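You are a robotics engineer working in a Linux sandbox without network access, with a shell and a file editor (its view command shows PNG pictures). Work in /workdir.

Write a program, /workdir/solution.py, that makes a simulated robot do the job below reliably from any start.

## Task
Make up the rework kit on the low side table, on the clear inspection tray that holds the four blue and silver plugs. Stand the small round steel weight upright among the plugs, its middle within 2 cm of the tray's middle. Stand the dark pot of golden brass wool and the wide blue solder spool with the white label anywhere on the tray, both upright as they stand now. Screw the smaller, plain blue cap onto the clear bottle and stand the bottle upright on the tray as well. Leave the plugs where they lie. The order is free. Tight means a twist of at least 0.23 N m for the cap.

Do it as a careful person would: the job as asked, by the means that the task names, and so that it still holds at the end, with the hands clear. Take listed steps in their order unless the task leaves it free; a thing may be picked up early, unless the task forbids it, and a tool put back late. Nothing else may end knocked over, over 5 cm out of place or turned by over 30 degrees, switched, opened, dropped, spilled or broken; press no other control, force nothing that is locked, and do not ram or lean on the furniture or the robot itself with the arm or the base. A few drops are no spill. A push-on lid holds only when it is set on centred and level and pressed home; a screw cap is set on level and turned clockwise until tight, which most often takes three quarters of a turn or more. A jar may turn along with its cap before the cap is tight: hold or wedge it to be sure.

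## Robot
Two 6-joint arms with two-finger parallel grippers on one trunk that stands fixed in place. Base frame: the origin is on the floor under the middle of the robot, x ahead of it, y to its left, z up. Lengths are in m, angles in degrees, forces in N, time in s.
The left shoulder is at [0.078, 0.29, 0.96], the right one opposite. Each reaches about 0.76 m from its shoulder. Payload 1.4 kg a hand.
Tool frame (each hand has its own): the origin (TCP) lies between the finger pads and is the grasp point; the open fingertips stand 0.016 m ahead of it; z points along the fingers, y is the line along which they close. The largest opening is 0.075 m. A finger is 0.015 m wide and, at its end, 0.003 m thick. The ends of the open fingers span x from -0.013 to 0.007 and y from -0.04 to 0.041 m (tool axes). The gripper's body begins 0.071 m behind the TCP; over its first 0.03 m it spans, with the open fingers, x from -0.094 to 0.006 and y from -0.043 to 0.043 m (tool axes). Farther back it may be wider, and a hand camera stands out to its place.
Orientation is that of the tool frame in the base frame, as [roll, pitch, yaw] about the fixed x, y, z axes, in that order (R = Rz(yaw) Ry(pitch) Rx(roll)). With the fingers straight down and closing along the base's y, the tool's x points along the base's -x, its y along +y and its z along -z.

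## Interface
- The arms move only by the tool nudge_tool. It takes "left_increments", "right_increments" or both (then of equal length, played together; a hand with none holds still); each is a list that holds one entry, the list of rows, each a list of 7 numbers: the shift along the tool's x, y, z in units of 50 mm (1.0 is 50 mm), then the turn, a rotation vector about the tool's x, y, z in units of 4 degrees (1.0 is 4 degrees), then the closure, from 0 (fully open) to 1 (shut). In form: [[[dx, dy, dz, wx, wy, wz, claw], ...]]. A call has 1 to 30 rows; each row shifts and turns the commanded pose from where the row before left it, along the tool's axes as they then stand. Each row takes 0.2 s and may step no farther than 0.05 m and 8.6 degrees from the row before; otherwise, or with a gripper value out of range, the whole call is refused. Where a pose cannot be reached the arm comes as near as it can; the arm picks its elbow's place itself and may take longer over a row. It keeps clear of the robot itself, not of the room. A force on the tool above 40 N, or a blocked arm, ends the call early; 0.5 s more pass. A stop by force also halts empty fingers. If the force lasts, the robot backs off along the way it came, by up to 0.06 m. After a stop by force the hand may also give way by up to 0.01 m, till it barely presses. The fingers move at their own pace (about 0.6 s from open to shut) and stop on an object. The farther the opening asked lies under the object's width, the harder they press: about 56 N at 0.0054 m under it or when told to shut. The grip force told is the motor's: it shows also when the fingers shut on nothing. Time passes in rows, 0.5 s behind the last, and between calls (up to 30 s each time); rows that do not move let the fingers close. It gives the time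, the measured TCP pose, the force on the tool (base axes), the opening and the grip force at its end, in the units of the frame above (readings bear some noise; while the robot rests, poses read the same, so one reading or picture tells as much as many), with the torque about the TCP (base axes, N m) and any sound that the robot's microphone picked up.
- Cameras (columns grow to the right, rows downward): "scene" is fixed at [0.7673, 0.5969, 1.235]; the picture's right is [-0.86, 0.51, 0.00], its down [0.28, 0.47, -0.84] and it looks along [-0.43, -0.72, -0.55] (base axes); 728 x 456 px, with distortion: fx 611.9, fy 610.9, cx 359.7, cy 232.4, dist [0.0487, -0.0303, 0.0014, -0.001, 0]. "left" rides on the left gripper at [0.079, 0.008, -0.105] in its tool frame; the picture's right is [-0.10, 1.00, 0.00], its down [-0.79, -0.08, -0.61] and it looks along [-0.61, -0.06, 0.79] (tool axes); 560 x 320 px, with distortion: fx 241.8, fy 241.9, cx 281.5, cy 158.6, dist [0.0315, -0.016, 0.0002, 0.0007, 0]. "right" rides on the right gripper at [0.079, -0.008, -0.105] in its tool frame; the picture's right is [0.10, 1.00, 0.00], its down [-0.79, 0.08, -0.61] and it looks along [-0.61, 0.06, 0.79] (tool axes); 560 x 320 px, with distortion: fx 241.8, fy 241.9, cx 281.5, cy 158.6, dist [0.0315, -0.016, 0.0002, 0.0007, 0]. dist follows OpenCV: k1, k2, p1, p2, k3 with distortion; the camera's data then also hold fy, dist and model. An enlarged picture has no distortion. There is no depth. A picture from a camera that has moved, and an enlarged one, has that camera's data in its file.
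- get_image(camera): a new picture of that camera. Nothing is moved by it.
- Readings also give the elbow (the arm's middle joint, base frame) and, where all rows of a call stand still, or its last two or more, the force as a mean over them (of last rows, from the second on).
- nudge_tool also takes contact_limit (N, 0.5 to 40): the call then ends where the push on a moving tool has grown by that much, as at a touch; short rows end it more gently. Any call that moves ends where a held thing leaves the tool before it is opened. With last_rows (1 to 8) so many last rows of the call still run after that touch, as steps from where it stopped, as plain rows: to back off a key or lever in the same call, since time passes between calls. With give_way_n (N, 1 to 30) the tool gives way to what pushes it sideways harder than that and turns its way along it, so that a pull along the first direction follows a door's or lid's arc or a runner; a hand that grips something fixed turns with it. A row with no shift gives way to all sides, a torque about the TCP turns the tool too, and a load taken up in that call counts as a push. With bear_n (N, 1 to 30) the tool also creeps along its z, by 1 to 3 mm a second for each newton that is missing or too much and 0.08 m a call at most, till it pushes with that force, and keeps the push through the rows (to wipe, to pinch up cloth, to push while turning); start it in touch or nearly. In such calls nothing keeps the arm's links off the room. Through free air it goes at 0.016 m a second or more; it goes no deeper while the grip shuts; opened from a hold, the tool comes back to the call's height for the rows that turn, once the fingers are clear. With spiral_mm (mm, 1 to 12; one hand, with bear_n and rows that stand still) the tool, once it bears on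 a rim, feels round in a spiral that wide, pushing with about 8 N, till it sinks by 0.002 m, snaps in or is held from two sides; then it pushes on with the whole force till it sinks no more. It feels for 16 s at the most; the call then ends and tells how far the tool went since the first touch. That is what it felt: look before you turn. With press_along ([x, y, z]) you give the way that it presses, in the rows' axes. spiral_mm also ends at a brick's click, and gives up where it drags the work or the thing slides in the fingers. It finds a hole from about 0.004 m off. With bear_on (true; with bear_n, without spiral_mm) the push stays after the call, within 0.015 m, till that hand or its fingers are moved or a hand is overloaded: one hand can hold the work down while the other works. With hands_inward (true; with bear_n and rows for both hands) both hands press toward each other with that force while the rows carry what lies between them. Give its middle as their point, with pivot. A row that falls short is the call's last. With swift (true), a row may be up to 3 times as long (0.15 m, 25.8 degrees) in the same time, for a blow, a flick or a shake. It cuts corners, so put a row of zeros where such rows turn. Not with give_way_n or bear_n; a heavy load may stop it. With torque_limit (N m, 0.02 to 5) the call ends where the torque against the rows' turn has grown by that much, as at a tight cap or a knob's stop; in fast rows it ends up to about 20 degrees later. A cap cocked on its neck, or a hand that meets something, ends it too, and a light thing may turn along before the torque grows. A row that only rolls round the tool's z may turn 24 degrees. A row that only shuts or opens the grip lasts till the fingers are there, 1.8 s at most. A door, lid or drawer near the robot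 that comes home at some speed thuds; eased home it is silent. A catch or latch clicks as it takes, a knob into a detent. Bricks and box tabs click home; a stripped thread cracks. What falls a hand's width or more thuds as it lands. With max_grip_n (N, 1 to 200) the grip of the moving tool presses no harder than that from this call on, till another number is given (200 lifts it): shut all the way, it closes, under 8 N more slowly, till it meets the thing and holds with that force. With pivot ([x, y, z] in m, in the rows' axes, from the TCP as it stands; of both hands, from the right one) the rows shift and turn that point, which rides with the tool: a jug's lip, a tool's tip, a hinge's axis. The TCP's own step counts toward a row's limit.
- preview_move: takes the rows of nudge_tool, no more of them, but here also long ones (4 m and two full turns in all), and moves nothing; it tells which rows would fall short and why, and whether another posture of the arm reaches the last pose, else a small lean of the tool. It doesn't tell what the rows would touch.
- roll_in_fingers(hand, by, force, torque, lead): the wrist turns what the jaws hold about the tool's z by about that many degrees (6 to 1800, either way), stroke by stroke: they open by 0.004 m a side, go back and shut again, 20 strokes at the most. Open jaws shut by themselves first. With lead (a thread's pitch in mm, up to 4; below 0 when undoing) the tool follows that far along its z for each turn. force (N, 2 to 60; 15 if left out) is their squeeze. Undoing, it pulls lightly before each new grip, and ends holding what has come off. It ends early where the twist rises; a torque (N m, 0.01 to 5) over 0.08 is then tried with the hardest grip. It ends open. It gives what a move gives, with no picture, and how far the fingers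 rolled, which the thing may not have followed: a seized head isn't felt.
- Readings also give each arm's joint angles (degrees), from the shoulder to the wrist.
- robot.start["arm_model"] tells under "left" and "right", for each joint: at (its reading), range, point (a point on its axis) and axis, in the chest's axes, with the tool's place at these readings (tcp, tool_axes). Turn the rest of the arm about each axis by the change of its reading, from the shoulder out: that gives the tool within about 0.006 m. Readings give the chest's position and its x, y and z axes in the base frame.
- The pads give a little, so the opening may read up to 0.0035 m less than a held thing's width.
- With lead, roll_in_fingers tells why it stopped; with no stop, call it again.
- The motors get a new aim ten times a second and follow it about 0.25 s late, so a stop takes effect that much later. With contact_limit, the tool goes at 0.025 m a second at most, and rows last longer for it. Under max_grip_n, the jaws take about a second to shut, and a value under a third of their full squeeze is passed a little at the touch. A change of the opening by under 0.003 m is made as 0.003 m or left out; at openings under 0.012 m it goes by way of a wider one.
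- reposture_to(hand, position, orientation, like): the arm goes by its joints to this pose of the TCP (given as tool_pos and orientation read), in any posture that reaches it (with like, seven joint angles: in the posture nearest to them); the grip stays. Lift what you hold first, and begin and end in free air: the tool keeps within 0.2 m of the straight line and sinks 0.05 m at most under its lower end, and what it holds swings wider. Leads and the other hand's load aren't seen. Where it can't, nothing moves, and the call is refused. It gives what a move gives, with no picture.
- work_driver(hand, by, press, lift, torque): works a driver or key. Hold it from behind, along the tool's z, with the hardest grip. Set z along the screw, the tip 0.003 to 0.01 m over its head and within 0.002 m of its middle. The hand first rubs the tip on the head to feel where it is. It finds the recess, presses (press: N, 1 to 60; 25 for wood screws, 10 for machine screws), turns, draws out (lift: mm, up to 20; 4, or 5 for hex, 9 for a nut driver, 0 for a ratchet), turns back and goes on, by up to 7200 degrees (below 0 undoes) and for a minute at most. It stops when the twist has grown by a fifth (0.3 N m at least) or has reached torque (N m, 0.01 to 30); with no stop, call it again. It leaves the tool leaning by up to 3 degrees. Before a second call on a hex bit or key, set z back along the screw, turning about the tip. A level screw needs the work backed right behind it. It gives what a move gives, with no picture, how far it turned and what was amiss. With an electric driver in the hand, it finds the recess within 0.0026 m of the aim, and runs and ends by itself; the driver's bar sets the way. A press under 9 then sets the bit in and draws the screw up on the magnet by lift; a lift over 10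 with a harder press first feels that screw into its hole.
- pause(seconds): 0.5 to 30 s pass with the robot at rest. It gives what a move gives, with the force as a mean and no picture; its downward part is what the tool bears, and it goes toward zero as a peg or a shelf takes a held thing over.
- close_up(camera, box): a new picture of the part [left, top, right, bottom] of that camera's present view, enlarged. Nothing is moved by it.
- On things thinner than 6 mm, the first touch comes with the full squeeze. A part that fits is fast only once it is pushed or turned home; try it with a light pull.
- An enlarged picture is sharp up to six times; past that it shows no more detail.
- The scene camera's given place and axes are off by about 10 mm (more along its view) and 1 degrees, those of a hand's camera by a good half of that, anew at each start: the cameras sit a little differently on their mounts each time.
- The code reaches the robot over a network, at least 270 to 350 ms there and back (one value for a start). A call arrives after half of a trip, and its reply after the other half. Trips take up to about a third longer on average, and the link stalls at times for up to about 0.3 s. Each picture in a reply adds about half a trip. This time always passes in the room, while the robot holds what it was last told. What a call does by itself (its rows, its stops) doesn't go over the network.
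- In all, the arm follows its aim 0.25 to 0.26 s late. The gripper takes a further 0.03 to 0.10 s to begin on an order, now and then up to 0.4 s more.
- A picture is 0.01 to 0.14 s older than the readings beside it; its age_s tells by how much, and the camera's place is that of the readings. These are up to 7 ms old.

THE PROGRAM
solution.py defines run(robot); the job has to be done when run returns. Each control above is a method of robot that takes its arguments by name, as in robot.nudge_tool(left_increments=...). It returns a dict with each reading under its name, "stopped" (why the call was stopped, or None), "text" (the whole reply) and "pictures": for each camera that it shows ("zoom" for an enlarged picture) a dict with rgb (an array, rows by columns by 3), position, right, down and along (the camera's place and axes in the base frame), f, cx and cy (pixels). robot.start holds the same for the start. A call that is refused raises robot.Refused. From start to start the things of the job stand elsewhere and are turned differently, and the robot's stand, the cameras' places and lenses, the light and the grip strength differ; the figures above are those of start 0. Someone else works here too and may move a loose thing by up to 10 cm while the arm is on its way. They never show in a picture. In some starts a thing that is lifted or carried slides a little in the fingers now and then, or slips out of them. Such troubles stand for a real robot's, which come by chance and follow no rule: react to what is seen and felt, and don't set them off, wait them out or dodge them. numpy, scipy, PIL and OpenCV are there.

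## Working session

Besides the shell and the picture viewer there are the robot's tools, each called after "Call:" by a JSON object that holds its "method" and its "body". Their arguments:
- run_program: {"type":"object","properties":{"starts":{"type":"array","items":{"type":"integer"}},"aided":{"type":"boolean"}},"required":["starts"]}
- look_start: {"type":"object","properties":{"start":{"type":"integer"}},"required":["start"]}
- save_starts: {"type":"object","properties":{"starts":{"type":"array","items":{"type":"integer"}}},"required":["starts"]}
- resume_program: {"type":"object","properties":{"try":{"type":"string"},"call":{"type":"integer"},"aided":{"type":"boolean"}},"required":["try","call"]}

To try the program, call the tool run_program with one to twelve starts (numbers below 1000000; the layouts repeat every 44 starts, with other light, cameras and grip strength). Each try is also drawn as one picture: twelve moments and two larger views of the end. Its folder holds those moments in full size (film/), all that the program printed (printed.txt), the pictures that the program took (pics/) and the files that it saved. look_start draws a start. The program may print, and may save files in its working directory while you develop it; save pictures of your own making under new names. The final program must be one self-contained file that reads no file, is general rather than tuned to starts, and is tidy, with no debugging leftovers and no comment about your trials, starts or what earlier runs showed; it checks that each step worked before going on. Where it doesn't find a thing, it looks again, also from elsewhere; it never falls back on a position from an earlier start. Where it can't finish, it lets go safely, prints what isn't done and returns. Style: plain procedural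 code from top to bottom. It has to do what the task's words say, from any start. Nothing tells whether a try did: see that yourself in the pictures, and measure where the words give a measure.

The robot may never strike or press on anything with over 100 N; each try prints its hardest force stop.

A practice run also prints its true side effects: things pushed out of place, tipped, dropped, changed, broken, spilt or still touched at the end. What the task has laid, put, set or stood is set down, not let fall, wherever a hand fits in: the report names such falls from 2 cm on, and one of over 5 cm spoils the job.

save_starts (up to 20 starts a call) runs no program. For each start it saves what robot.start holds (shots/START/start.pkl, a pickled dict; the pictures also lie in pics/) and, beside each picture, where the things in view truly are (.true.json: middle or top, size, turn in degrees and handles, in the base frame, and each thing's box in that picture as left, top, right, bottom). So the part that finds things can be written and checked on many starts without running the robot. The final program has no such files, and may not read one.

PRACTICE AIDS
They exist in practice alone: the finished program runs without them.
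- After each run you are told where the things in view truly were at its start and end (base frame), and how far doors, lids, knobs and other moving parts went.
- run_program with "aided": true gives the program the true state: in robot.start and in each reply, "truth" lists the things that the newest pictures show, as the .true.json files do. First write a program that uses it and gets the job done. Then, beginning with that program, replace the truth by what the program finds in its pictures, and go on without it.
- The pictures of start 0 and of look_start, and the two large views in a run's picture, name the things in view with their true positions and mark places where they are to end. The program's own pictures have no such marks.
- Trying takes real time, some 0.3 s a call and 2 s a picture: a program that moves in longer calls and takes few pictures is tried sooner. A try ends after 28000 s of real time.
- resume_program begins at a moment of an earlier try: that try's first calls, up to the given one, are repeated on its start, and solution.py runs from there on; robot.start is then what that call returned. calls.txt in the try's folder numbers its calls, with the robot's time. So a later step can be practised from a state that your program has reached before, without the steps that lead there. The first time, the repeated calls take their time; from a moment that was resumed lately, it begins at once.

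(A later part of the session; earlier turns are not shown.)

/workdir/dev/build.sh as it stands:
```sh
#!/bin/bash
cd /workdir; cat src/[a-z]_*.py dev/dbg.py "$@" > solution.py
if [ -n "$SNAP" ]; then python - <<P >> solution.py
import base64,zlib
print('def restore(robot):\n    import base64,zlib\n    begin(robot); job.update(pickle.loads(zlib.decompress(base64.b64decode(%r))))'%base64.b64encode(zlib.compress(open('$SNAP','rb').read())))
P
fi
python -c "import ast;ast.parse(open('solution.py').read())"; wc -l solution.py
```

```bash
cd /workdir; cat src/g_act.py src/h_cap.py src/z_run.py; dev/build.sh
```

```text
# ----------------------------------------------------------------------------------------------
# Taking things up and setting them down
# ----------------------------------------------------------------------------------------------
SLIDE = np.array([0.003, 0.0005, 0.003, 0.005, 0.05, 0.005])


def plan_entries(hand, name, way, opening):
    """How the open hand may come to a way at a thing, or leave it: from above or from the side, the best first.

    Each entry is two shifts of lift and back: where the hand waits clear of the thing, and from where it goes in.
    """
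    is_on_body = "bottle" in name and way[2] < place_of(name)[2] + SHOULDER
    clear = place_of(name)[2] + SHOULDER + 0.018 - way[2] if is_on_body else clearing_lift(name)
    drawn_back = 0.04 * np.sin(np.radians(way[4]))
    entries = [[(clear + more, back), (clear, 0)] for more in (0.03, 0.016, 0.008) for back in (drawn_back, 0)]
    entries += [[(lift, SIDE_GAP + more), (min(lift, 0.01), DRUMS[name][0][0] + 0.014)]
                for lift in (LIFTS[-1], 0.008) for more in (0.02, 0)]
    entries = np.array(entries)
    shifts = np.concatenate([np.linspace(entries[:, 0], entries[:, 1], 3, axis=1),
                             np.linspace(entries[:, 1], 0.3 * entries[:, 1], 3, axis=1)], 1)
    ways = shifted(way + 0 * shifts[..., :1], shifts[..., 0], shifts[..., 1])
    rooms = np.minimum(room(hand, ways, opening, (name,)).min(1), room(hand, ways[:, 0], opening, in_transit=True) - 0.2)
    return entries[np.argsort(0.03 * np.arange(len(entries)) - np.minimum(rooms, 1.3))]


def come_over(hand, name, way, opening):
    """Brings the open hand near a way at a thing, and sees that the thing is still there.

    Returns the shift from which the hand is to go in, or None.
    """
    grip(hand, opening)
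    make_room(hand, way)
    for waiting, near in plan_entries(hand, name, way, opening)[:3]:
        if travel(hand, shifted(way, *waiting)):
            seen, unchanged = review()
            cameras = CAMERAS if name == "capped bottle" else [hand]
            return near if unchanged and any(name in seen[camera] for camera in cameras) else None
    return None


def go_in(hand, name, offset, near):
    """Puts the open fingers around a thing. The offset is the way less the thing's foot."""
    def way(share, lift=0.0):
        return shifted(offset + np.r_[place_of(name), 0, 0], share * near[0] + lift, share * near[1])

    if move(hand, [way(1.15), way(1.0)], 0.012):
        return False
    absorb(take(hand))
    settle(hand, way(0.95), 0.0015, 3)
    if move(hand, [way(0.0, 0.002)], 0.008):
        return False
    absorb(take(hand))
    settle(hand, way(0.0), 0.002, 2)
    return np.linalg.norm(true_pose(hand)[0] - way(0.0)[:3]) < 0.006


def back_out(hand, name, opening):
    """Opens the fingers and takes them off a thing."""
    grip(hand, opening)
    way = present_way(hand)
    waiting, near = plan_entries(hand, name, way, opening)[0]
    move(hand, [shifted(way, *near), shifted(way, *waiting)], 0.01)


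def lifted(hand, way):
    """The way over this one for a hand with a load: as high as there is room, up to what clears the plugs."""
    ways = shifted(np.tile(way, (len(LIFTS), 1)), LIFTS)
    rooms = room(hand, ways, job["reading"][hand + "_grip_width"], standing_under(hand, way), in_transit=True)
    return ways[np.minimum(rooms, 1.2).argmax()]


def standing_under(hand, way):
    """The bottle is no obstacle to the cap that is put on it or taken off it."""
    return ("bottle",) if load_of(hand) == ["cap"] and way[2] > TABLE_TOP + SHOULDER else ()


def take_up(hand, name, way):
    """Grips a thing and lifts it. Tells whether the hand holds it."""
    offset, opening = way - np.r_[place_of(name), 0, 0], opening_for(name)
    near = come_over(hand, name, way, opening)
    if near is None:
        return False
    if not go_in(hand, name, offset, near) or abs(grip(hand, 0) - GRIPS[name][1]) > 0.006:
        widen(name, [0.003, 0.003, 0, 0, 0, 0])
        back_out(hand, name, opening)
        return False
    # The jaws centre the thing and square it between them.
    (position, tool), foot, axes = true_pose(hand), place_of(name), axes_of(name)
    across = tool[:, 1]
    squared = turn(np.cross(across, axes[:, 2]) * (across @ axes[:, 2])) @ axes
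    job["vacated"].append(foot)
    job["held"][name] = hand
    put(name, foot + across * ((position - foot) @ across), squared, [0.002, 0.001, 0.002, 0.01, 0.02, 0.01])
    move(hand, [lifted(hand, way_of(position, tool))], 0.012)
    return name in job["held"]


def feet_on(anchor, spots):
    """Spots given in the frame of the tray or of the bottle, or else in the base frame."""
    return place_of(anchor) + spots @ axes_of(anchor).T if anchor else spots


def way_to_set(hand, name, foot, lean, skew):
    return ways_to_set(hand, name, foot[None], np.array([lean]), np.array([skew]))[0, 0, 0]


def bring_over(hand, name, anchor, spots, costs):
    """Carries the held thing over one of the spots, and sees how it sits in the fingers.

    Returns that spot, the lean and the skew, or None.
    """
    slide = SLIDE
    for _ in range(4):
        free = np.flatnonzero(has_room(name, feet_on(anchor, spots), 0.003) | (anchor == "bottle"))
        choices = plan_set_down(hand, name, feet_on(anchor, spots[free]), costs[free]) if len(free) else []
        for goal, lean, skew in choices:
            spot = spots[free[goal]]
            way = way_to_set(hand, name, feet_on(anchor, spot), lean, skew)
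            make_room(hand, way)
            if travel(hand, lifted(hand, way)):
                break
            if name not in job["held"]:
                return None
        else:
            return None
        widen(name, slide)
        seen, unchanged = review()
        if not find_lost() or name not in job["held"]:
            return None
        if unchanged and (any(name in names for names in seen.values()) or slide is not SLIDE):
            return spot, lean, skew
        slide = 3 * SLIDE if unchanged else SLIDE
    return None


def let_go(hand, name, foot):
    """Opens the fingers and takes them off a thing that now stands at this foot."""
    del job["held"][name]
    job["fallen"].discard(name)
    put(name, foot, np.eye(3), [0.003, 0.003, 0.001, 0.002, 0.002, 0.002])
    back_out(hand, name, opening_for(name))


def set_down(hand, name, anchor, spots, costs):
    """Stands the held thing on one of the spots. Tells whether it did."""
    choice = bring_over(hand, name, anchor, spots, costs)
    if choice is None:
        return False
    spot, lean, skew = choice

    def way(height):
        return way_to_set(hand, name, feet_on(anchor, spot) + height * UP, lean, skew)

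    for attempt in range(3):
        for height in (0.027, 0.009)[attempt > 0:]:
            move(hand, [way(min(height, lifted(hand, way(0))[2] - way(0)[2] - 0.002))], 0.008)
            if name not in job["held"]:
                return False
            absorb(take(hand))
        above, lag = feel_down(hand, way(0), 0.004)
        if name not in job["held"]:
            return False
        if above < 0.005 * (attempt + 1):
            let_go(hand, name, np.r_[place_of(name)[:2], feet_on(anchor, spot)[2]])
            return True
        move(hand, [shifted(present_way(hand), lag + 0.012)], 0.008)
        if name not in job["held"]:
            return False
        widen(name, SLIDE)
        review()
    return False


def carry(name, anchor, spots, costs):
    """One carry of a thing to one of the spots, or to where it can be gripped anew on the way."""
    plan = plan_carry(name, feet_on(anchor, spots), costs) if len(spots) else None
    if plan is None:
        return False
    hand, way, midway = plan
    if not take_up(hand, name, way):
        job["failed grips"].setdefault(name, []).append((hand, way[4]))
        return False
    job["failed grips"].pop(name, None)
    if midway is not None:
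        return set_down(hand, name, None, midway[None], np.zeros(1))
    return seat_cap(hand) if anchor == "bottle" else set_down(hand, name, anchor, spots, costs)


# ----------------------------------------------------------------------------------------------
# Capping the bottle
# ----------------------------------------------------------------------------------------------
TIGHT_TWIST, LEAST_TURN, CAP_LEAN = 0.5, 250.0, 14.0

# The cap's path onto the neck: share of its lean, shift toward its high side, and height over the neck's top.
CAP_PATH = [(1.0, -0.003, 0.008), (1.0, -0.003, -0.001), (1.0, 0.003, -0.002), (0.5, 0.005, -0.004), (0.0, 0.007, -0.008)]


def join_cap(foot):
    """From here on the bottle at this foot and its cap are one thing."""
    put("capped bottle", foot, np.eye(3), [0.003, 0.003, 0.0003, 0.002, 0.002, 0.002])
    job["known"] -= {"cap", "bottle"}
    job["fallen"] -= {"cap", "bottle"}
    job["turned"] = 0.0


def seat_cap(hand):
    """Hooks the held cap over the neck with its low side, draws it level, lowers it and lets go of it."""
    choice = bring_over(hand, "cap", "bottle", NECK_TOP * UP[None], np.zeros(1))
    if choice is None:
        return False

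    def way(lean, share, shift, height):
        flat = way_to_set(hand, "cap", feet_on("bottle", (NECK_TOP + height) * UP), share * lean, choice[2])
        return shifted(flat, -DRUMS["cap"][0][0] * abs(np.sin(np.radians(share * lean))), -np.sign(lean) * shift)

    def lean_room(lean):
        ways = np.array([way(lean, *stage) for stage in [(1.0, 0.0, 0.018), *CAP_PATH]])
        return min(room(hand, ways, GRIPS["cap"][1], ("bottle",)).min(), 1.2)

    leans = sorted((CAP_LEAN, -CAP_LEAN), key=lean_room, reverse=True)
    leans = [leans[0]] + [lean for lean in leans[1:] if lean_room(lean) > 0.8]
    for attempt in range(6):
        lean = leans[attempt % len(leans)]
        move(hand, [way(lean, 1.0, -0.003, 0.016)], 0.008)
        if "cap" not in job["held"]:
            return False
        for view in take_all([feet_on("bottle", z * UP) for z in (0.1, 0.17)], 0.035):
            absorb(view)
        for stage in CAP_PATH:
            move(hand, [way(lean, *stage)], 0.008)
            if "cap" not in job["held"]:
                return False
        here = present_way(hand)
        above, lag = feel_down(hand, np.r_[here[:2], way(lean, 0.0, 0.0, 0.0)[2], here[3:]], 0.0145)
        if "cap" not in job["held"]:
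            return False
        if above < -0.0105:
            foot = np.r_[place_of("cap")[:2], place_of("bottle")[2]]
            del job["held"]["cap"]
            join_cap(foot)
            back_out(hand, "capped bottle", opening_for("cap"))
            return True
        move(hand, [shifted(present_way(hand), lag + 0.022 - above)], 0.008)
        widen("bottle", [0.004, 0.004, 0, 0, 0, 0])
        if "cap" not in job["held"]:
            return False
        widen("cap", SLIDE / 2)
        review()
        if job["lost"]:
            return False
    return False


def cap_is_seated():
    if not {"cap", "bottle"} <= set(standing()):
        return False
    return np.linalg.norm(place_of("cap") - feet_on("bottle", CAP_SEAT * UP)) < 0.006 and lean_of("cap") < UPRIGHT


def turn_stroke(capper, start, length):
    """Turns the gripped cap from a way. Returns the angle turned, and whether both wrists felt the cap bind."""
    def twist():
        return (job["reading"][capper + "_moment"][2] - job["reading"][other_hand(capper) + "_moment"][2]) / 2

    idle, gone, is_stiff = twist(), 0.0, False
    for _ in range(20):
        # A stop on torque lets the wrist go slack, so the last part is turned in short steps without one.
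        angles = gone + (np.array([2.0, 4.0]) if is_stiff else np.arange(length - gone, 0, -3)[::-1])
        stopped = move(capper, rolled(start, angles), **({} if is_stiff else {"torque_limit": 0.3}))
        before, gone = gone, (start[3] - present_way(capper)[3] + 180) % 360 - 180
        if min(twist(), twist() - idle) > TIGHT_TWIST:
            return gone, True
        if gone > length - 3 or "out of reach" in (stopped or ""):
            break
        is_stiff = bool(stopped) or twist() > 0.2 or (is_stiff and gone - before < 2)
    return gone, False


def turn_cap(capper, first, length):
    """Turns the cap stroke by stroke till it binds, and binds again under a new grip. The first way is from the foot."""
    has_bound = False
    for _ in range(int(1000 / length)):
        start = first + np.r_[place_of("capped bottle"), 0, 0]
        settle(capper, start, 0.0015, 2)
        if abs(grip(capper, 0) - GRIPS["cap"][1]) > 0.005:
            return False
        gone, binds = turn_stroke(capper, start, length)
        if binds and job["turned"] + gone < LEAST_TURN:
            # A cap that binds this early sits askew: it is turned back, to be tried again.
            move(capper, rolled(present_way(capper), -np.arange(2.0, max(gone, 0) + 5, 2.0)), torque_limit=1.0)
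            return False
        job["turned"] += gone
        if binds:
            move(capper, rolled(present_way(capper), np.array([-2.0, -4.0])))
        if binds and has_bound and gone < 20:
            return True
        has_bound = binds
        grip(capper, STROKE_OPENING)
        move(capper, rolled(start, np.linspace(gone, 0, 6)[1:]))
    return False


def tighten():
    """One hand holds the bottle's body while the other screws the cap down."""
    name = "capped bottle"
    _, capper, *ways = plan_hold(place_of(name))
    holder = other_hand(capper)
    hold, first, last = ways - np.r_[place_of(name), 0, 0]
    job["tried holds"].append(ways[0])
    near = come_over(holder, name, ways[0], FULL_OPENING)
    if near is None:
        return False
    if go_in(holder, name, hold, near) and abs(grip(holder, 0) - 2 * DRUMS[name][0][0]) < 0.006:
        widen(name, [0.002, 0.002, 0, 0.01, 0.01, 0])
        near = come_over(capper, name, first + np.r_[place_of(name), 0, 0], STROKE_OPENING)
        if near is not None:
            job["tight"] = go_in(capper, name, first, near) and turn_cap(capper, first, first[3] - last[3])
            back_out(capper, name, STROKE_OPENING)
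        park(capper)
    back_out(holder, name, FULL_OPENING)
    if name in job["known"]:
        put(name, place_of(name), np.eye(3), [0.004, 0.004, 0.0003, 0.002, 0.002, 0.002])
    return job["tight"]


def take_cap_off():
    """A bottle can't be carried by a cap that only lies on it, so that goes back on the table."""
    foot = place_of("capped bottle")
    job["known"].discard("capped bottle")
    for name, height in (("bottle", 0.0), ("cap", CAP_SEAT)):
        put(name, foot + height * UP, np.eye(3), [0.002, 0.002, 0.001, 0.002, 0.002, 0.002])
    spots = free_spots("cap")
    return carry("cap", None, spots, 3 * np.linalg.norm(spots - foot, axis=1))


def cap_bottle():
    """The next step toward a tight cap: make room for both hands, seat the cap, or tighten it."""
    bottle = "capped bottle" if "capped bottle" in job["known"] else "bottle"
    merit = -np.inf if bottle in job["fallen"] else capping_merit(bottle, place_of(bottle))
    if merit < (0.9 if bottle == "bottle" else -0.5):
        spots, costs = capping_spots(bottle, merit + 0.4)
        if len(spots) and bottle == "capped bottle" and job["turned"] < 45:
            return take_cap_off()
        if len(spots) or merit == -np.inf:
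            return carry(bottle, None, spots, costs)
    return tighten() if bottle == "capped bottle" else carry("cap", "bottle", CAP_SEAT * UP[None], np.zeros(1))


# ----------------------------------------------------------------------------------------------
# The job
# ----------------------------------------------------------------------------------------------
KIT = ("weight", "pot", "spool", "capped bottle")
STEP_WORDS = {"weight": "standing the weight among the plugs", "pot": "standing the pot on the tray",
              "spool": "standing the spool on the tray", "cap": "screwing the cap tight",
              "capped bottle": "standing the bottle on the tray"}


def is_placed(name):
    if name not in KIT or not {name, "tray"} <= set(standing()) or name in job["fallen"] or lean_of(name) > UPRIGHT:
        return False
    offset = abs((place_of(name) - place_of("tray")) @ axes_of("tray"))[:2]
    return np.linalg.norm(offset) < 0.016 if name == "weight" else (offset < TRAY_HALF - DRUMS[name][0][0]).all()


def steps_left():
    steps = [name for name in KIT[:3] if not is_placed(name)] + ["cap"] * (not job["tight"])
    return steps + ["capped bottle"] * (not is_placed("capped bottle"))


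def is_hemmed_in(step):
    return step in SQUAT and max(merits.max() for merits, _ in grips_on(step).values()) < 0.5


def do_step(step):
    if step == "cap":
        return cap_bottle()
    later = [name for name in KIT if name != step and not is_placed(name)]
    return carry(step, "tray", *goal_spots(step, later))


def free_hands():
    """Sets down on the table whatever a hand still holds, and draws both hands back."""
    for name, hand in list(job["held"].items()):
        spots = free_spots(name)
        if not set_down(hand, name, None, spots, 3 * np.linalg.norm(spots - place_of(name), axis=1)) and load_of(hand):
            here = present_way(hand)
            feel_down(hand, here, place_of(name)[2] - TABLE_TOP + 0.004)
            if load_of(hand):
                let_go(hand, name, place_of(name))
                job["fallen"].add(name)
    for hand in sorted(HANDS, key=lambda side: -true_pose(side)[0][0]):
        park(hand)
        if job["claw"][hand] > 0:
            grip(hand, FULL_OPENING)


def take_stock():
    """Brings the estimate of where everything stands up to date."""
    review()
    find_lost()
    if cap_is_seated():
        join_cap(place_of("bottle"))


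def work():
    """Does step after step. One that keeps failing, or whose thing is hemmed in, waits for the others."""
    failures = dict.fromkeys(STEP_WORDS, 0)
    for _ in range(40):
        steps = [step for step in steps_left() if failures[step] < 7 and (job["tight"] or step != "capped bottle")]
        if not steps or job["lost"]:
            return
        step = min(steps, key=lambda step: failures[step] // 2 + is_hemmed_in(step) + 2 * (step == "capped bottle"))
        failures[step] += not do_step(step)
        free_hands()
        take_stock()


def run(robot):
    job.clear()
    job.update(robot=robot, reading=robot.start, tight=False, turned=0.0, vacated=[], doubted=[], random=np.random.default_rng(0),
               lean={hand: np.zeros(6) for hand in HANDS}, claw=dict.fromkeys(HANDS, 0.0))
    job["failed grips"], job["tried holds"] = {}, []
    reset_estimate()
    try:
        survey(robot.start)
        work()
    except robot.Refused as refusal:
        print("The robot refused a call:", refusal)
        free_hands()
    for name in job["lost"]:
        print(f"The {name} could not be found.")
    for step in steps_left():
        print(f"Not done: {STEP_WORDS[step]}.")
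    if not steps_left():
        print("The kit is made up.")
2144 solution.py
```

Call:
{"method": "run_program", "body": {"starts": [38,41,21,24,7,39,17,5,11,12,13,16], "aided": true}}

```text
start 38: the program ran to its end; ended at 584 s after 297 calls; force stops 0; side effects: none; picture: runs/033_start38/film.png
truly, at the start (base frame, m): test weight middle [0.426, 0.088, 0.682], turned 20.0 degrees; parts tray middle [0.66, -0.075, 0.668], turned 90.0 degrees; brass wool pot middle [0.499, 0.03, 0.678], turned 122.0 degrees; solder spool middle [0.481, -0.083, 0.68], turned 82.0 degrees; brine bottle middle [0.484, -0.207, 0.728], turned 132.0 degrees; cap middle [0.4, -0.075, 0.673], turned 90.0 degrees; data plug middle [0.605, -0.035, 0.674], turned 180.0 degrees; data plug middle [0.605, -0.115, 0.674], turned 180.0 degrees; inspection machine take-up spool middle [0.699, 0.13, 1.175], turned to 0.0 degrees (shut 0.0, open 360.0)
truly, at the end (base frame, m): test weight middle [0.662, -0.078, 0.692], turned -48.0 degrees; parts tray middle [0.66, -0.075, 0.668], turned 90.0 degrees; brass wool pot middle [0.611, 0.022, 0.682], turned 95.0 degrees; solder spool middle [0.707, 0.022, 0.684], turned 85.0 degrees; brine bottle middle [0.619, -0.184, 0.732], turned 130.0 degrees; cap middle [0.619, -0.184, 0.792], turned 15.0 degrees
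truly, parts that move: inspection machine take-up spool turns from 0 (shut) to 360 (open) degrees: 0 at the start, 0 to 0 on the way, 0 at the end
The kit is made up.

start 41: the program ran to its end; ended at 709 s after 354 calls; force stops 0; side effects: none; picture: runs/033_start41/film.png
truly, at the start (base frame, m): test weight middle [0.51, 0.056, 0.682], turned 57.0 degrees; parts tray middle [0.658, -0.08, 0.668], turned 90.0 degrees; brass wool pot middle [0.395, 0.015, 0.678], turned -7.0 degrees; solder spool middle [0.5, -0.052, 0.68], turned -8.0 degrees; brine bottle middle [0.433, -0.222, 0.728], turned -124.0 degrees; cap middle [0.398, -0.08, 0.673], turned 90.0 degrees; inspection machine take-up spool middle [0.599, 0.03, 1.175], turned to 0.0 degrees (shut 0.0, open 360.0); data plug middle [0.603, -0.12, 0.674], turned -180.0 degrees; data plug middle [0.603, -0.04, 0.674], turned -180.0 degrees
truly, at the end (base frame, m): test weight middle [0.664, -0.081, 0.692], turned 99.0 degrees; parts tray middle [0.658, -0.08, 0.668], turned 90.0 degrees; brass wool pot middle [0.613, -0.179, 0.682], turned -78.0 degrees; solder spool middle [0.605, 0.02, 0.684], turned -18.0 degrees; brine bottle middle [0.713, 0.016, 0.732], turned -99.0 degrees; data plug middle [0.603, -0.12, 0.674], turned -180.0 degrees
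truly, parts that move: inspection machine take-up spool turns from 0 (shut) to 360 (open) degrees: 0 at the start, 0 to 0 on the way, 0 at the end
The bottle has moved.
The kit is made up.

start 21: the program ran to its end; ended at 658 s after 336 calls; force stops 0; side effects: none; picture: runs/033_start21/film.png
truly, at the start (base frame, m): test weight middle [0.432, 0.133, 0.682], turned -39.0 degrees; parts tray middle [0.669, -0.059, 0.668], turned 87.0 degrees; brass wool pot middle [0.474, -0.05, 0.678], turned 81.0 degrees; solder spool middle [0.366, -0.109, 0.68], turned -88.0 degrees; brine bottle middle [0.497, -0.166, 0.728], turned -109.0 degrees; cap middle [0.388, -0.03, 0.673], turned 90.0 degrees; data plug middle [0.612, -0.096, 0.674], turned 177.0 degrees; data plug middle [0.616, -0.016, 0.674], turned 177.0 degrees
truly, at the end (base frame, m): test weight middle [0.677, -0.057, 0.692], turned -99.0 degrees; parts tray middle [0.669, -0.059, 0.668], turned 87.0 degrees; brass wool pot middle [0.632, -0.155, 0.682], turned 57.0 degrees; solder spool middle [0.627, 0.044, 0.684], turned -131.0 degrees; brine bottle middle [0.731, 0.032, 0.732], turned -111.0 degrees
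truly, parts that move: inspection machine take-up spool turns from 0 (shut) to 360 (open) degrees: 0 at the start, 0 to 0 on the way, 0 at the end
#251 SHORT right row 7 (row 7: the arm would meet the other arm; short by 0.0 m and 3.0 degrees)
The kit is made up.

start 24: the program ran to its end; ended at 2344 s after 1462 calls; force stops 0; side effects: none; picture: runs/033_start24/film.png
truly, at the start (base frame, m): test weight middle [0.332, -0.103, 0.682], turned -77.0 degrees; parts tray middle [0.621, 0.03, 0.668], turned 135.0 degrees; brass wool pot middle [0.469, -0.049, 0.678], turned -135.0 degrees; solder spool middle [0.525, -0.101, 0.68], turned -135.0 degrees; brine bottle middle [0.51, -0.24, 0.728], turned 168.0 degrees; cap middle [0.437, -0.154, 0.673], turned 135.0 degrees; data plug middle [0.554, 0.019, 0.674], turned -135.0 degrees; inspection machine take-up spool middle [0.473, 0.233, 1.175], turned to 0.0 degrees (shut 0.0, open 360.0); data plug middle [0.631, 0.097, 0.674], turned -135.0 degrees; data plug middle [0.61, -0.037, 0.674], turned -135.0 degrees; data plug middle [0.688, 0.04, 0.674], turned -135.0 degrees
truly, at the end (base frame, m): test weight middle [0.621, 0.028, 0.692], turned -15.0 degrees; parts tray middle [0.621, 0.029, 0.668], turned 135.0 degrees; brass wool pot middle [0.585, 0.144, 0.682], turned -111.0 degrees; solder spool middle [0.521, 0.058, 0.684], turned -133.0 degrees; brine bottle middle [0.449, -0.089, 0.728], turned 127.0 degrees; cap middle [0.449, -0.089, 0.79], turned -144.0 degrees; inspection machine take-up spool middle [0.473, 0.233, 1.175], turned to 0.0 degrees (shut 0.0, open 360.0)
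truly, parts that move: inspection machine take-up spool turns from 0 (shut) to 360 (open) degrees: 0 at the start, 0 to 0 on the way, 0 at the end
0.005 m and 6.0 degrees)
#1412 SHORT right row 1 (row 1: the arm would meet the other arm; short by 0.001 m and 5.0 degrees)
#1414 SHORT right row 1 (row 1: the arm would meet the other arm; short by 0.001 m and 5.0 degrees)
#1416 SHORT right row 1 (row 1: the arm would meet the other arm; short by 0.005 m and 5.0 degrees)
#1417 SHORT right row 1 (row 1: the arm would meet the other arm; short by 0.001 m and 5.0 degrees)
#1419 SHORT right row 1 (row 1: the arm would meet the other arm; short by 0.001 m and 5.0 degrees)
#1421 SHORT right row 1 (row 1: the arm would meet the other arm; short by 0.005 m and 5.0 degrees)
#1422 SHORT right row 1 (row 1: the arm would meet the other arm; short by 0.001 m and 5.0 degrees)
#1424 SHORT right row 1 (row 1: the arm would meet the other arm; short by 0.001 m and 5.0 degrees)
#1426 SHORT right row 1 (row 1: the arm would meet the other arm; short by 0.005 m and 5.0 degrees)
#1427 SHORT right row 1 (row 1: the arm would meet the other arm; short by 0.001 m and 5.0 degrees)
#1429 SHORT right row 1 (row 1: the arm would meet the other arm; short by 0.001 m and 5.0 degrees)
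#1431 SHORT right row 1 (row 1: the arm would meet the other arm; short by 0.005 m and 5.0 degrees)
#1432 SHORT right row 1 (row 1: the arm would meet the other arm; short by 0.001 m and 5.0 degrees)
#1434 SHORT right row 1 (row 1: the arm would meet the other arm; short by 0.001 m and 5.0 degrees)
#1436 SHORT right row 1 (row 1: the arm would meet the other arm; short by 0.004 m and 5.0 degrees)
#1437 SHORT right row 1 (row 1: the arm would meet the other arm; short by 0.0 m and 5.0 degrees)
#1439 SHORT right row 1 (row 1: the arm would meet the other arm; short by 0.001 m and 5.0 degrees)
#1441 SHORT right row 1 (row 1: the arm would meet the other arm; short by 0.004 m and 6.0 degrees)
#1442 SHORT right row 1 (row 1: the arm would meet the other arm; short by 0.001 m and 5.0 degrees)
#1444 SHORT right row 1 (row 1: the arm would meet the other arm; short by 0.002 m and 5.0 degrees)
#1446 SHORT right row 1 (row 1: the arm would meet the other arm; short by 0.005 m and 5.0 degrees)
#1447 SHORT right row 1 (row 1: the arm would meet the other arm; short by 0.001 m and 5.0 degrees)
#1449 SHORT right row 1 (row 1: the arm would meet the other arm; short by 0.001 m and 5.0 degrees)
#1451 SHORT right row 1 (row 1: the arm would meet the other arm; short by 0.005 m and 5.0 degrees)
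Not done: screwing the cap tight.
Not done: standing the bottle on the tray.

start 7: the program ran to its end; ended at 664 s after 307 calls; force stops 0; side effects: none; picture: runs/033_start7/film.png
truly, at the start (base frame, m): test weight middle [0.39, -0.006, 0.682], turned -170.0 degrees; parts tray middle [0.668, 0.124, 0.668], turned 129.0 degrees; brass wool pot middle [0.466, 0.043, 0.678], turned -70.0 degrees; solder spool middle [0.602, -0.065, 0.68], turned -33.0 degrees; brine bottle middle [0.65, -0.158, 0.728], turned 115.0 degrees; inspection machine take-up spool middle [0.544, 0.091, 1.175], turned to 0.0 degrees (shut 0.0, open 360.0); cap middle [0.486, -0.122, 0.673], turned 135.0 degrees
truly, at the end (base frame, m): test weight middle [0.67, 0.124, 0.692], turned -141.0 degrees; parts tray middle [0.668, 0.124, 0.668], turned 129.0 degrees; brass wool pot middle [0.647, 0.235, 0.682], turned -51.0 degrees; solder spool middle [0.573, 0.167, 0.684], turned -24.0 degrees; brine bottle middle [0.768, 0.084, 0.732], turned 127.0 degrees; inspection machine take-up spool middle [0.544, 0.091, 1.175], turned to 0.0 degrees (shut 0.0, open 360.0)
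truly, parts that move: inspection machine take-up spool turns from 0 (shut) to 360 (open) degrees: 0 at the start, 0 to 0 on the way, 0 at the end
The kit is made up.

start 39: the program ran to its end; ended at 646 s after 331 calls; force stops 0; side effects: none; picture: runs/033_start39/film.png
truly, at the start (base frame, m): test weight middle [0.472, 0.131, 0.682], turned -155.0 degrees; parts tray middle [0.687, -0.03, 0.668], turned 90.0 degrees; brass wool pot middle [0.525, 0.041, 0.678], turned -1.0 degrees; solder spool middle [0.528, -0.093, 0.68], turned 88.0 degrees; brine bottle middle [0.51, -0.179, 0.728], turned 174.0 degrees; cap middle [0.427, -0.03, 0.673], turned 90.0 degrees; inspection machine take-up spool middle [0.649, 0.08, 1.175], turned to 0.0 degrees (shut 0.0, open 360.0); data plug middle [0.632, 0.01, 0.674], turned 180.0 degrees; data plug middle [0.632, -0.07, 0.674], turned 180.0 degrees
truly, at the end (base frame, m): test weight middle [0.689, -0.028, 0.692], turned 158.0 degrees; parts tray middle [0.687, -0.03, 0.668], turned 90.0 degrees; brass wool pot middle [0.636, 0.082, 0.682], turned -16.0 degrees; solder spool middle [0.628, -0.131, 0.684], turned 133.0 degrees; brine bottle middle [0.744, 0.064, 0.732], turned 164.0 degrees
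truly, parts that move: inspection machine take-up spool turns from 0 (shut) to 360 (open) degrees: 0 at the start, 0 to 0 on the way, 0 at the end
The kit is made up.

start 17: the program ran to its end; ended at 651 s after 338 calls; force stops 0; side effects: none; picture: runs/033_start17/film.png
truly, at the start (base frame, m): test weight middle [0.434, 0.141, 0.682], turned 60.0 degrees; parts tray middle [0.66, 0.022, 0.668], turned 90.0 degrees; brass wool pot middle [0.49, 0.072, 0.678], turned 180.0 degrees; solder spool middle [0.494, -0.043, 0.68], turned 177.0 degrees; brine bottle middle [0.397, -0.123, 0.728], turned 22.0 degrees; cap middle [0.4, 0.022, 0.673], turned 90.0 degrees; data plug middle [0.605, -0.018, 0.674], turned 180.0 degrees; data plug middle [0.605, 0.062, 0.674], turned 180.0 degrees
truly, at the end (base frame, m): test weight middle [0.657, 0.022, 0.692], turned 50.0 degrees; parts tray middle [0.66, 0.022, 0.668], turned 90.0 degrees; brass wool pot middle [0.713, 0.137, 0.682], turned 162.0 degrees; solder spool middle [0.612, -0.079, 0.684], turned -154.0 degrees; brine bottle middle [0.612, 0.121, 0.732], turned 94.0 degrees
truly, parts that move: inspection machine take-up spool turns from 0 (shut) to 360 (open) degrees: 0 at the start, 0 to 0 on the way, 0 at the end
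The kit is made up.

start 5: the program ran to its end; ended at 781 s after 399 calls; force stops 0; side effects: none; picture: runs/033_start5/film.png
truly, at the start (base frame, m): test weight middle [0.413, -0.089, 0.682], turned 78.0 degrees; parts tray middle [0.59, 0.087, 0.668], turned -168.0 degrees; brass wool pot middle [0.477, -0.211, 0.678], turned -169.0 degrees; solder spool middle [0.601, -0.116, 0.68], turned 18.0 degrees; brine bottle middle [0.721, -0.205, 0.728], turned 131.0 degrees; inspection machine take-up spool middle [0.47, -0.001, 1.175], turned to 0.0 degrees (shut 0.0, open 360.0); data plug middle [0.54, 0.133, 0.674], turned -78.0 degrees; data plug middle [0.562, 0.025, 0.674], turned -78.0 degrees; cap middle [0.58, -0.208, 0.673], turned 180.0 degrees; data plug middle [0.618, 0.149, 0.674], turned -78.0 degrees; data plug middle [0.64, 0.041, 0.674], turned -78.0 degrees
truly, at the end (base frame, m): test weight middle [0.593, 0.085, 0.692], turned 96.0 degrees; parts tray middle [0.59, 0.087, 0.668], turned -168.0 degrees; brass wool pot middle [0.487, 0.122, 0.682], turned -135.0 degrees; solder spool middle [0.508, 0.019, 0.684], turned 35.0 degrees; brine bottle middle [0.682, 0.152, 0.732], turned 173.0 degrees
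truly, parts that move: inspection machine take-up spool turns from 0 (shut) to 360 (open) degrees: 0 at the start, 0 to 0 on the way, 0 at the end
The tray has moved.
The bottle has moved.
#231 SHORT right row 1 (row 1: joint 4 at its end (1 is at the shoulder); short by 0.004 m and 0.0 degrees)
#233 SHORT right row 2 (row 2: joint 4 at its end (1 is at the shoulder); short by 0.01 m and 0.0 degrees)
#340 SHORT right row 1 (row 1: the arm can't take that pose from this posture; short by 0.0 m and 3.0 degrees)
The kit is made up.

start 11: the program ran to its end; ended at 677 s after 344 calls; force stops 0; side effects: none; picture: runs/033_start11/film.png
truly, at the start (base frame, m): test weight middle [0.321, -0.157, 0.682], turned -75.0 degrees; parts tray middle [0.48, 0.149, 0.668], turned 180.0 degrees; brass wool pot middle [0.425, -0.037, 0.678], turned 85.0 degrees; solder spool middle [0.505, -0.011, 0.68], turned -90.0 degrees; brine bottle middle [0.614, -0.105, 0.728], turned 14.0 degrees; inspection machine take-up spool middle [0.37, 0.299, 1.175], turned to 0.0 degrees (shut 0.0, open 360.0); data plug middle [0.44, 0.094, 0.674], turned -90.0 degrees; data plug middle [0.44, 0.204, 0.674], turned -90.0 degrees; cap middle [0.48, -0.111, 0.673], turned 180.0 degrees; data plug middle [0.52, 0.094, 0.674], turned -90.0 degrees; data plug middle [0.52, 0.204, 0.674], turned -90.0 degrees
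truly, at the end (base frame, m): test weight middle [0.482, 0.152, 0.692], turned -99.0 degrees; parts tray middle [0.48, 0.149, 0.668], turned 180.0 degrees; brass wool pot middle [0.383, 0.204, 0.682], turned 83.0 degrees; solder spool middle [0.58, 0.099, 0.684], turned -86.0 degrees; brine bottle middle [0.385, 0.102, 0.732], turned 43.0 degrees; inspection machine take-up spool middle [0.37, 0.299, 1.175], turned to 0.0 degrees (shut 0.0, open 360.0); cap middle [0.385, 0.102, 0.792], turned 106.0 degrees; data plug middle [0.44, 0.204, 0.674], turned -90.0 degrees; data plug middle [0.52, 0.204, 0.674], turned -90.0 degrees; data plug middle [0.44, 0.094, 0.674], turned -90.0 degrees
truly, parts that move: inspection machine take-up spool turns from 0 (shut) to 360 (open) degrees: 0 at the start, 0 to 0 on the way, 0 at the end
The kit is made up.

start 12: the program ran to its end; ended at 721 s after 355 calls; force stops 0; side effects: none; picture: runs/033_start12/film.png
truly, at the start (base frame, m): test weight middle [0.397, -0.09, 0.682], turned -84.0 degrees; parts tray middle [0.545, 0.221, 0.668], turned -164.0 degrees; brass wool pot middle [0.386, 0.005, 0.678], turned -72.0 degrees; solder spool middle [0.555, 0.027, 0.68], turned -90.0 degrees; brine bottle middle [0.628, -0.081, 0.728], turned 86.0 degrees; inspection machine take-up spool middle [0.42, 0.349, 1.175], turned to 0.0 degrees (shut 0.0, open 360.0); data plug middle [0.522, 0.157, 0.674], turned -74.0 degrees; data plug middle [0.491, 0.263, 0.674], turned -74.0 degrees; cap middle [0.53, -0.073, 0.673], turned 180.0 degrees; data plug middle [0.599, 0.179, 0.674], turned -74.0 degrees; data plug middle [0.568, 0.285, 0.674], turned -74.0 degrees
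truly, at the end (base frame, m): test weight middle [0.549, 0.22, 0.692], turned -12.0 degrees; parts tray middle [0.545, 0.221, 0.668], turned -164.0 degrees; brass wool pot middle [0.439, 0.247, 0.682], turned -68.0 degrees; solder spool middle [0.655, 0.197, 0.684], turned -31.0 degrees; brine bottle middle [0.468, 0.143, 0.732], turned 118.0 degrees; inspection machine take-up spool middle [0.42, 0.349, 1.175], turned to 0.0 degrees (shut 0.0, open 360.0); cap middle [0.468, 0.143, 0.792], turned 56.0 degrees; data plug middle [0.492, 0.263, 0.674], turned -74.0 degrees
truly, parts that move: inspection machine take-up spool turns from 0 (shut) to 360 (open) degrees: 0 at the start, 0 to 0 on the way, 0 at the end
The kit is made up.

start 13: the program ran to its end; ended at 1702 s after 1075 calls; force stops 0; side effects: none; picture: runs/033_start13/film.png
truly, at the start (base frame, m): test weight middle [0.467, -0.006, 0.682], turned 158.0 degrees; parts tray middle [0.663, 0.054, 0.668], turned 135.0 degrees; brass wool pot middle [0.413, -0.082, 0.678], turned -154.0 degrees; solder spool middle [0.545, -0.071, 0.68], turned 141.0 degrees; brine bottle middle [0.581, -0.194, 0.728], turned 180.0 degrees; inspection machine take-up spool middle [0.544, 0.091, 1.175], turned to 0.0 degrees (shut 0.0, open 360.0); cap middle [0.479, -0.129, 0.673], turned 135.0 degrees; data plug middle [0.595, 0.044, 0.674], turned -135.0 degrees; data plug middle [0.652, -0.013, 0.674], turned -135.0 degrees; data plug middle [0.673, 0.122, 0.674], turned -135.0 degrees
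truly, at the end (base frame, m): test weight middle [0.665, 0.053, 0.692], turned 165.0 degrees; parts tray middle [0.663, 0.054, 0.668], turned 135.0 degrees; brass wool pot middle [0.635, 0.162, 0.682], turned -120.0 degrees; solder spool middle [0.559, 0.088, 0.684], turned 146.0 degrees; brine bottle middle [0.466, -0.057, 0.728], turned -161.0 degrees; cap middle [0.466, -0.057, 0.791], turned -126.0 degrees
truly, parts that move: inspection machine take-up spool turns from 0 (shut) to 360 (open) degrees: 0 at the start, 0 to 0 on the way, 0 at the end
005 m and 5.0 degrees)
#1025 SHORT right row 1 (row 1: the arm would meet the other arm; short by 0.001 m and 5.0 degrees)
#1027 SHORT right row 1 (row 1: the arm would meet the other arm; short by 0.001 m and 5.0 degrees)
#1029 SHORT right row 1 (row 1: the arm would meet the other arm; short by 0.005 m and 6.0 degrees)
#1030 SHORT right row 1 (row 1: the arm would meet the other arm; short by 0.001 m and 5.0 degrees)
#1032 SHORT right row 1 (row 1: the arm would meet the other arm; short by 0.001 m and 5.0 degrees)
#1034 SHORT right row 1 (row 1: the arm would meet the other arm; short by 0.005 m and 6.0 degrees)
#1035 SHORT right row 1 (row 1: the arm would meet the other arm; short by 0.001 m and 5.0 degrees)
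#1037 SHORT right row 1 (row 1: the arm would meet the other arm; short by 0.001 m and 5.0 degrees)
#1039 SHORT right row 1 (row 1: the arm would meet the other arm; short by 0.006 m and 6.0 degrees)
#1040 SHORT right row 1 (row 1: the arm would meet the other arm; short by 0.001 m and 5.0 degrees)
#1042 SHORT right row 1 (row 1: the arm would meet the other arm; short by 0.001 m and 5.0 degrees)
#1044 SHORT right row 1 (row 1: the arm would meet the other arm; short by 0.005 m and 6.0 degrees)
#1045 SHORT right row 1 (row 1: the arm would meet the other arm; short by 0.001 m and 5.0 degrees)
#1047 SHORT right row 1 (row 1: the arm would meet the other arm; short by 0.001 m and 5.0 degrees)
#1049 SHORT right row 1 (row 1: the arm would meet the other arm; short by 0.006 m and 6.0 degrees)
#1050 SHORT right row 1 (row 1: the arm would meet the other arm; short by 0.001 m and 5.0 degrees)
#1052 SHORT right row 1 (row 1: the arm would meet the other arm; short by 0.001 m and 5.0 degrees)
#1054 SHORT right row 1 (row 1: the arm would meet the other arm; short by 0.006 m and 6.0 degrees)
#1055 SHORT right row 1 (row 1: the arm would meet the other arm; short by 0.001 m and 5.0 degrees)
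#1057 SHORT right row 1 (row 1: the arm would meet the other arm; short by 0.001 m and 5.0 degrees)
#1059 SHORT right row 1 (row 1: the arm would meet the other arm; short by 0.005 m and 6.0 degrees)
#1060 SHORT right row 1 (row 1: the arm would meet the other arm; short by 0.001 m and 5.0 degrees)
#1062 SHORT right row 1 (row 1: the arm would meet the other arm; short by 0.001 m and 5.0 degrees)
#1064 SHORT right row 1 (row 1: the arm would meet the other arm; short by 0.005 m and 6.0 degrees)
Not done: screwing the cap tight.
Not done: standing the bottle on the tray.

start 16: the program ran to its end; ended at 734 s after 363 calls; force stops 0; side effects: none; picture: runs/033_start16/film.png
truly, at the start (base frame, m): test weight middle [0.487, 0.025, 0.682], turned 113.0 degrees; parts tray middle [0.665, -0.08, 0.668], turned 90.0 degrees; brass wool pot middle [0.419, 0.016, 0.678], turned 93.0 degrees; solder spool middle [0.506, -0.071, 0.68], turned 15.0 degrees; brine bottle middle [0.506, -0.217, 0.728], turned -81.0 degrees; cap middle [0.405, -0.08, 0.673], turned 90.0 degrees; inspection machine take-up spool middle [0.599, 0.03, 1.175], turned to 0.0 degrees (shut 0.0, open 360.0); data plug middle [0.61, -0.04, 0.674], turned -180.0 degrees; data plug middle [0.61, -0.12, 0.674], turned -180.0 degrees
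truly, at the end (base frame, m): test weight middle [0.663, -0.077, 0.692], turned 74.0 degrees; parts tray middle [0.665, -0.08, 0.668], turned 90.0 degrees; brass wool pot middle [0.617, 0.016, 0.682], turned 72.0 degrees; solder spool middle [0.614, -0.179, 0.684], turned -77.0 degrees; brine bottle middle [0.72, 0.015, 0.732], turned -92.0 degrees
truly, parts that move: inspection machine take-up spool turns from 0 (shut) to 360 (open) degrees: 0 at the start, 0 to 0 on the way, 0 at the end
The kit is made up.
```

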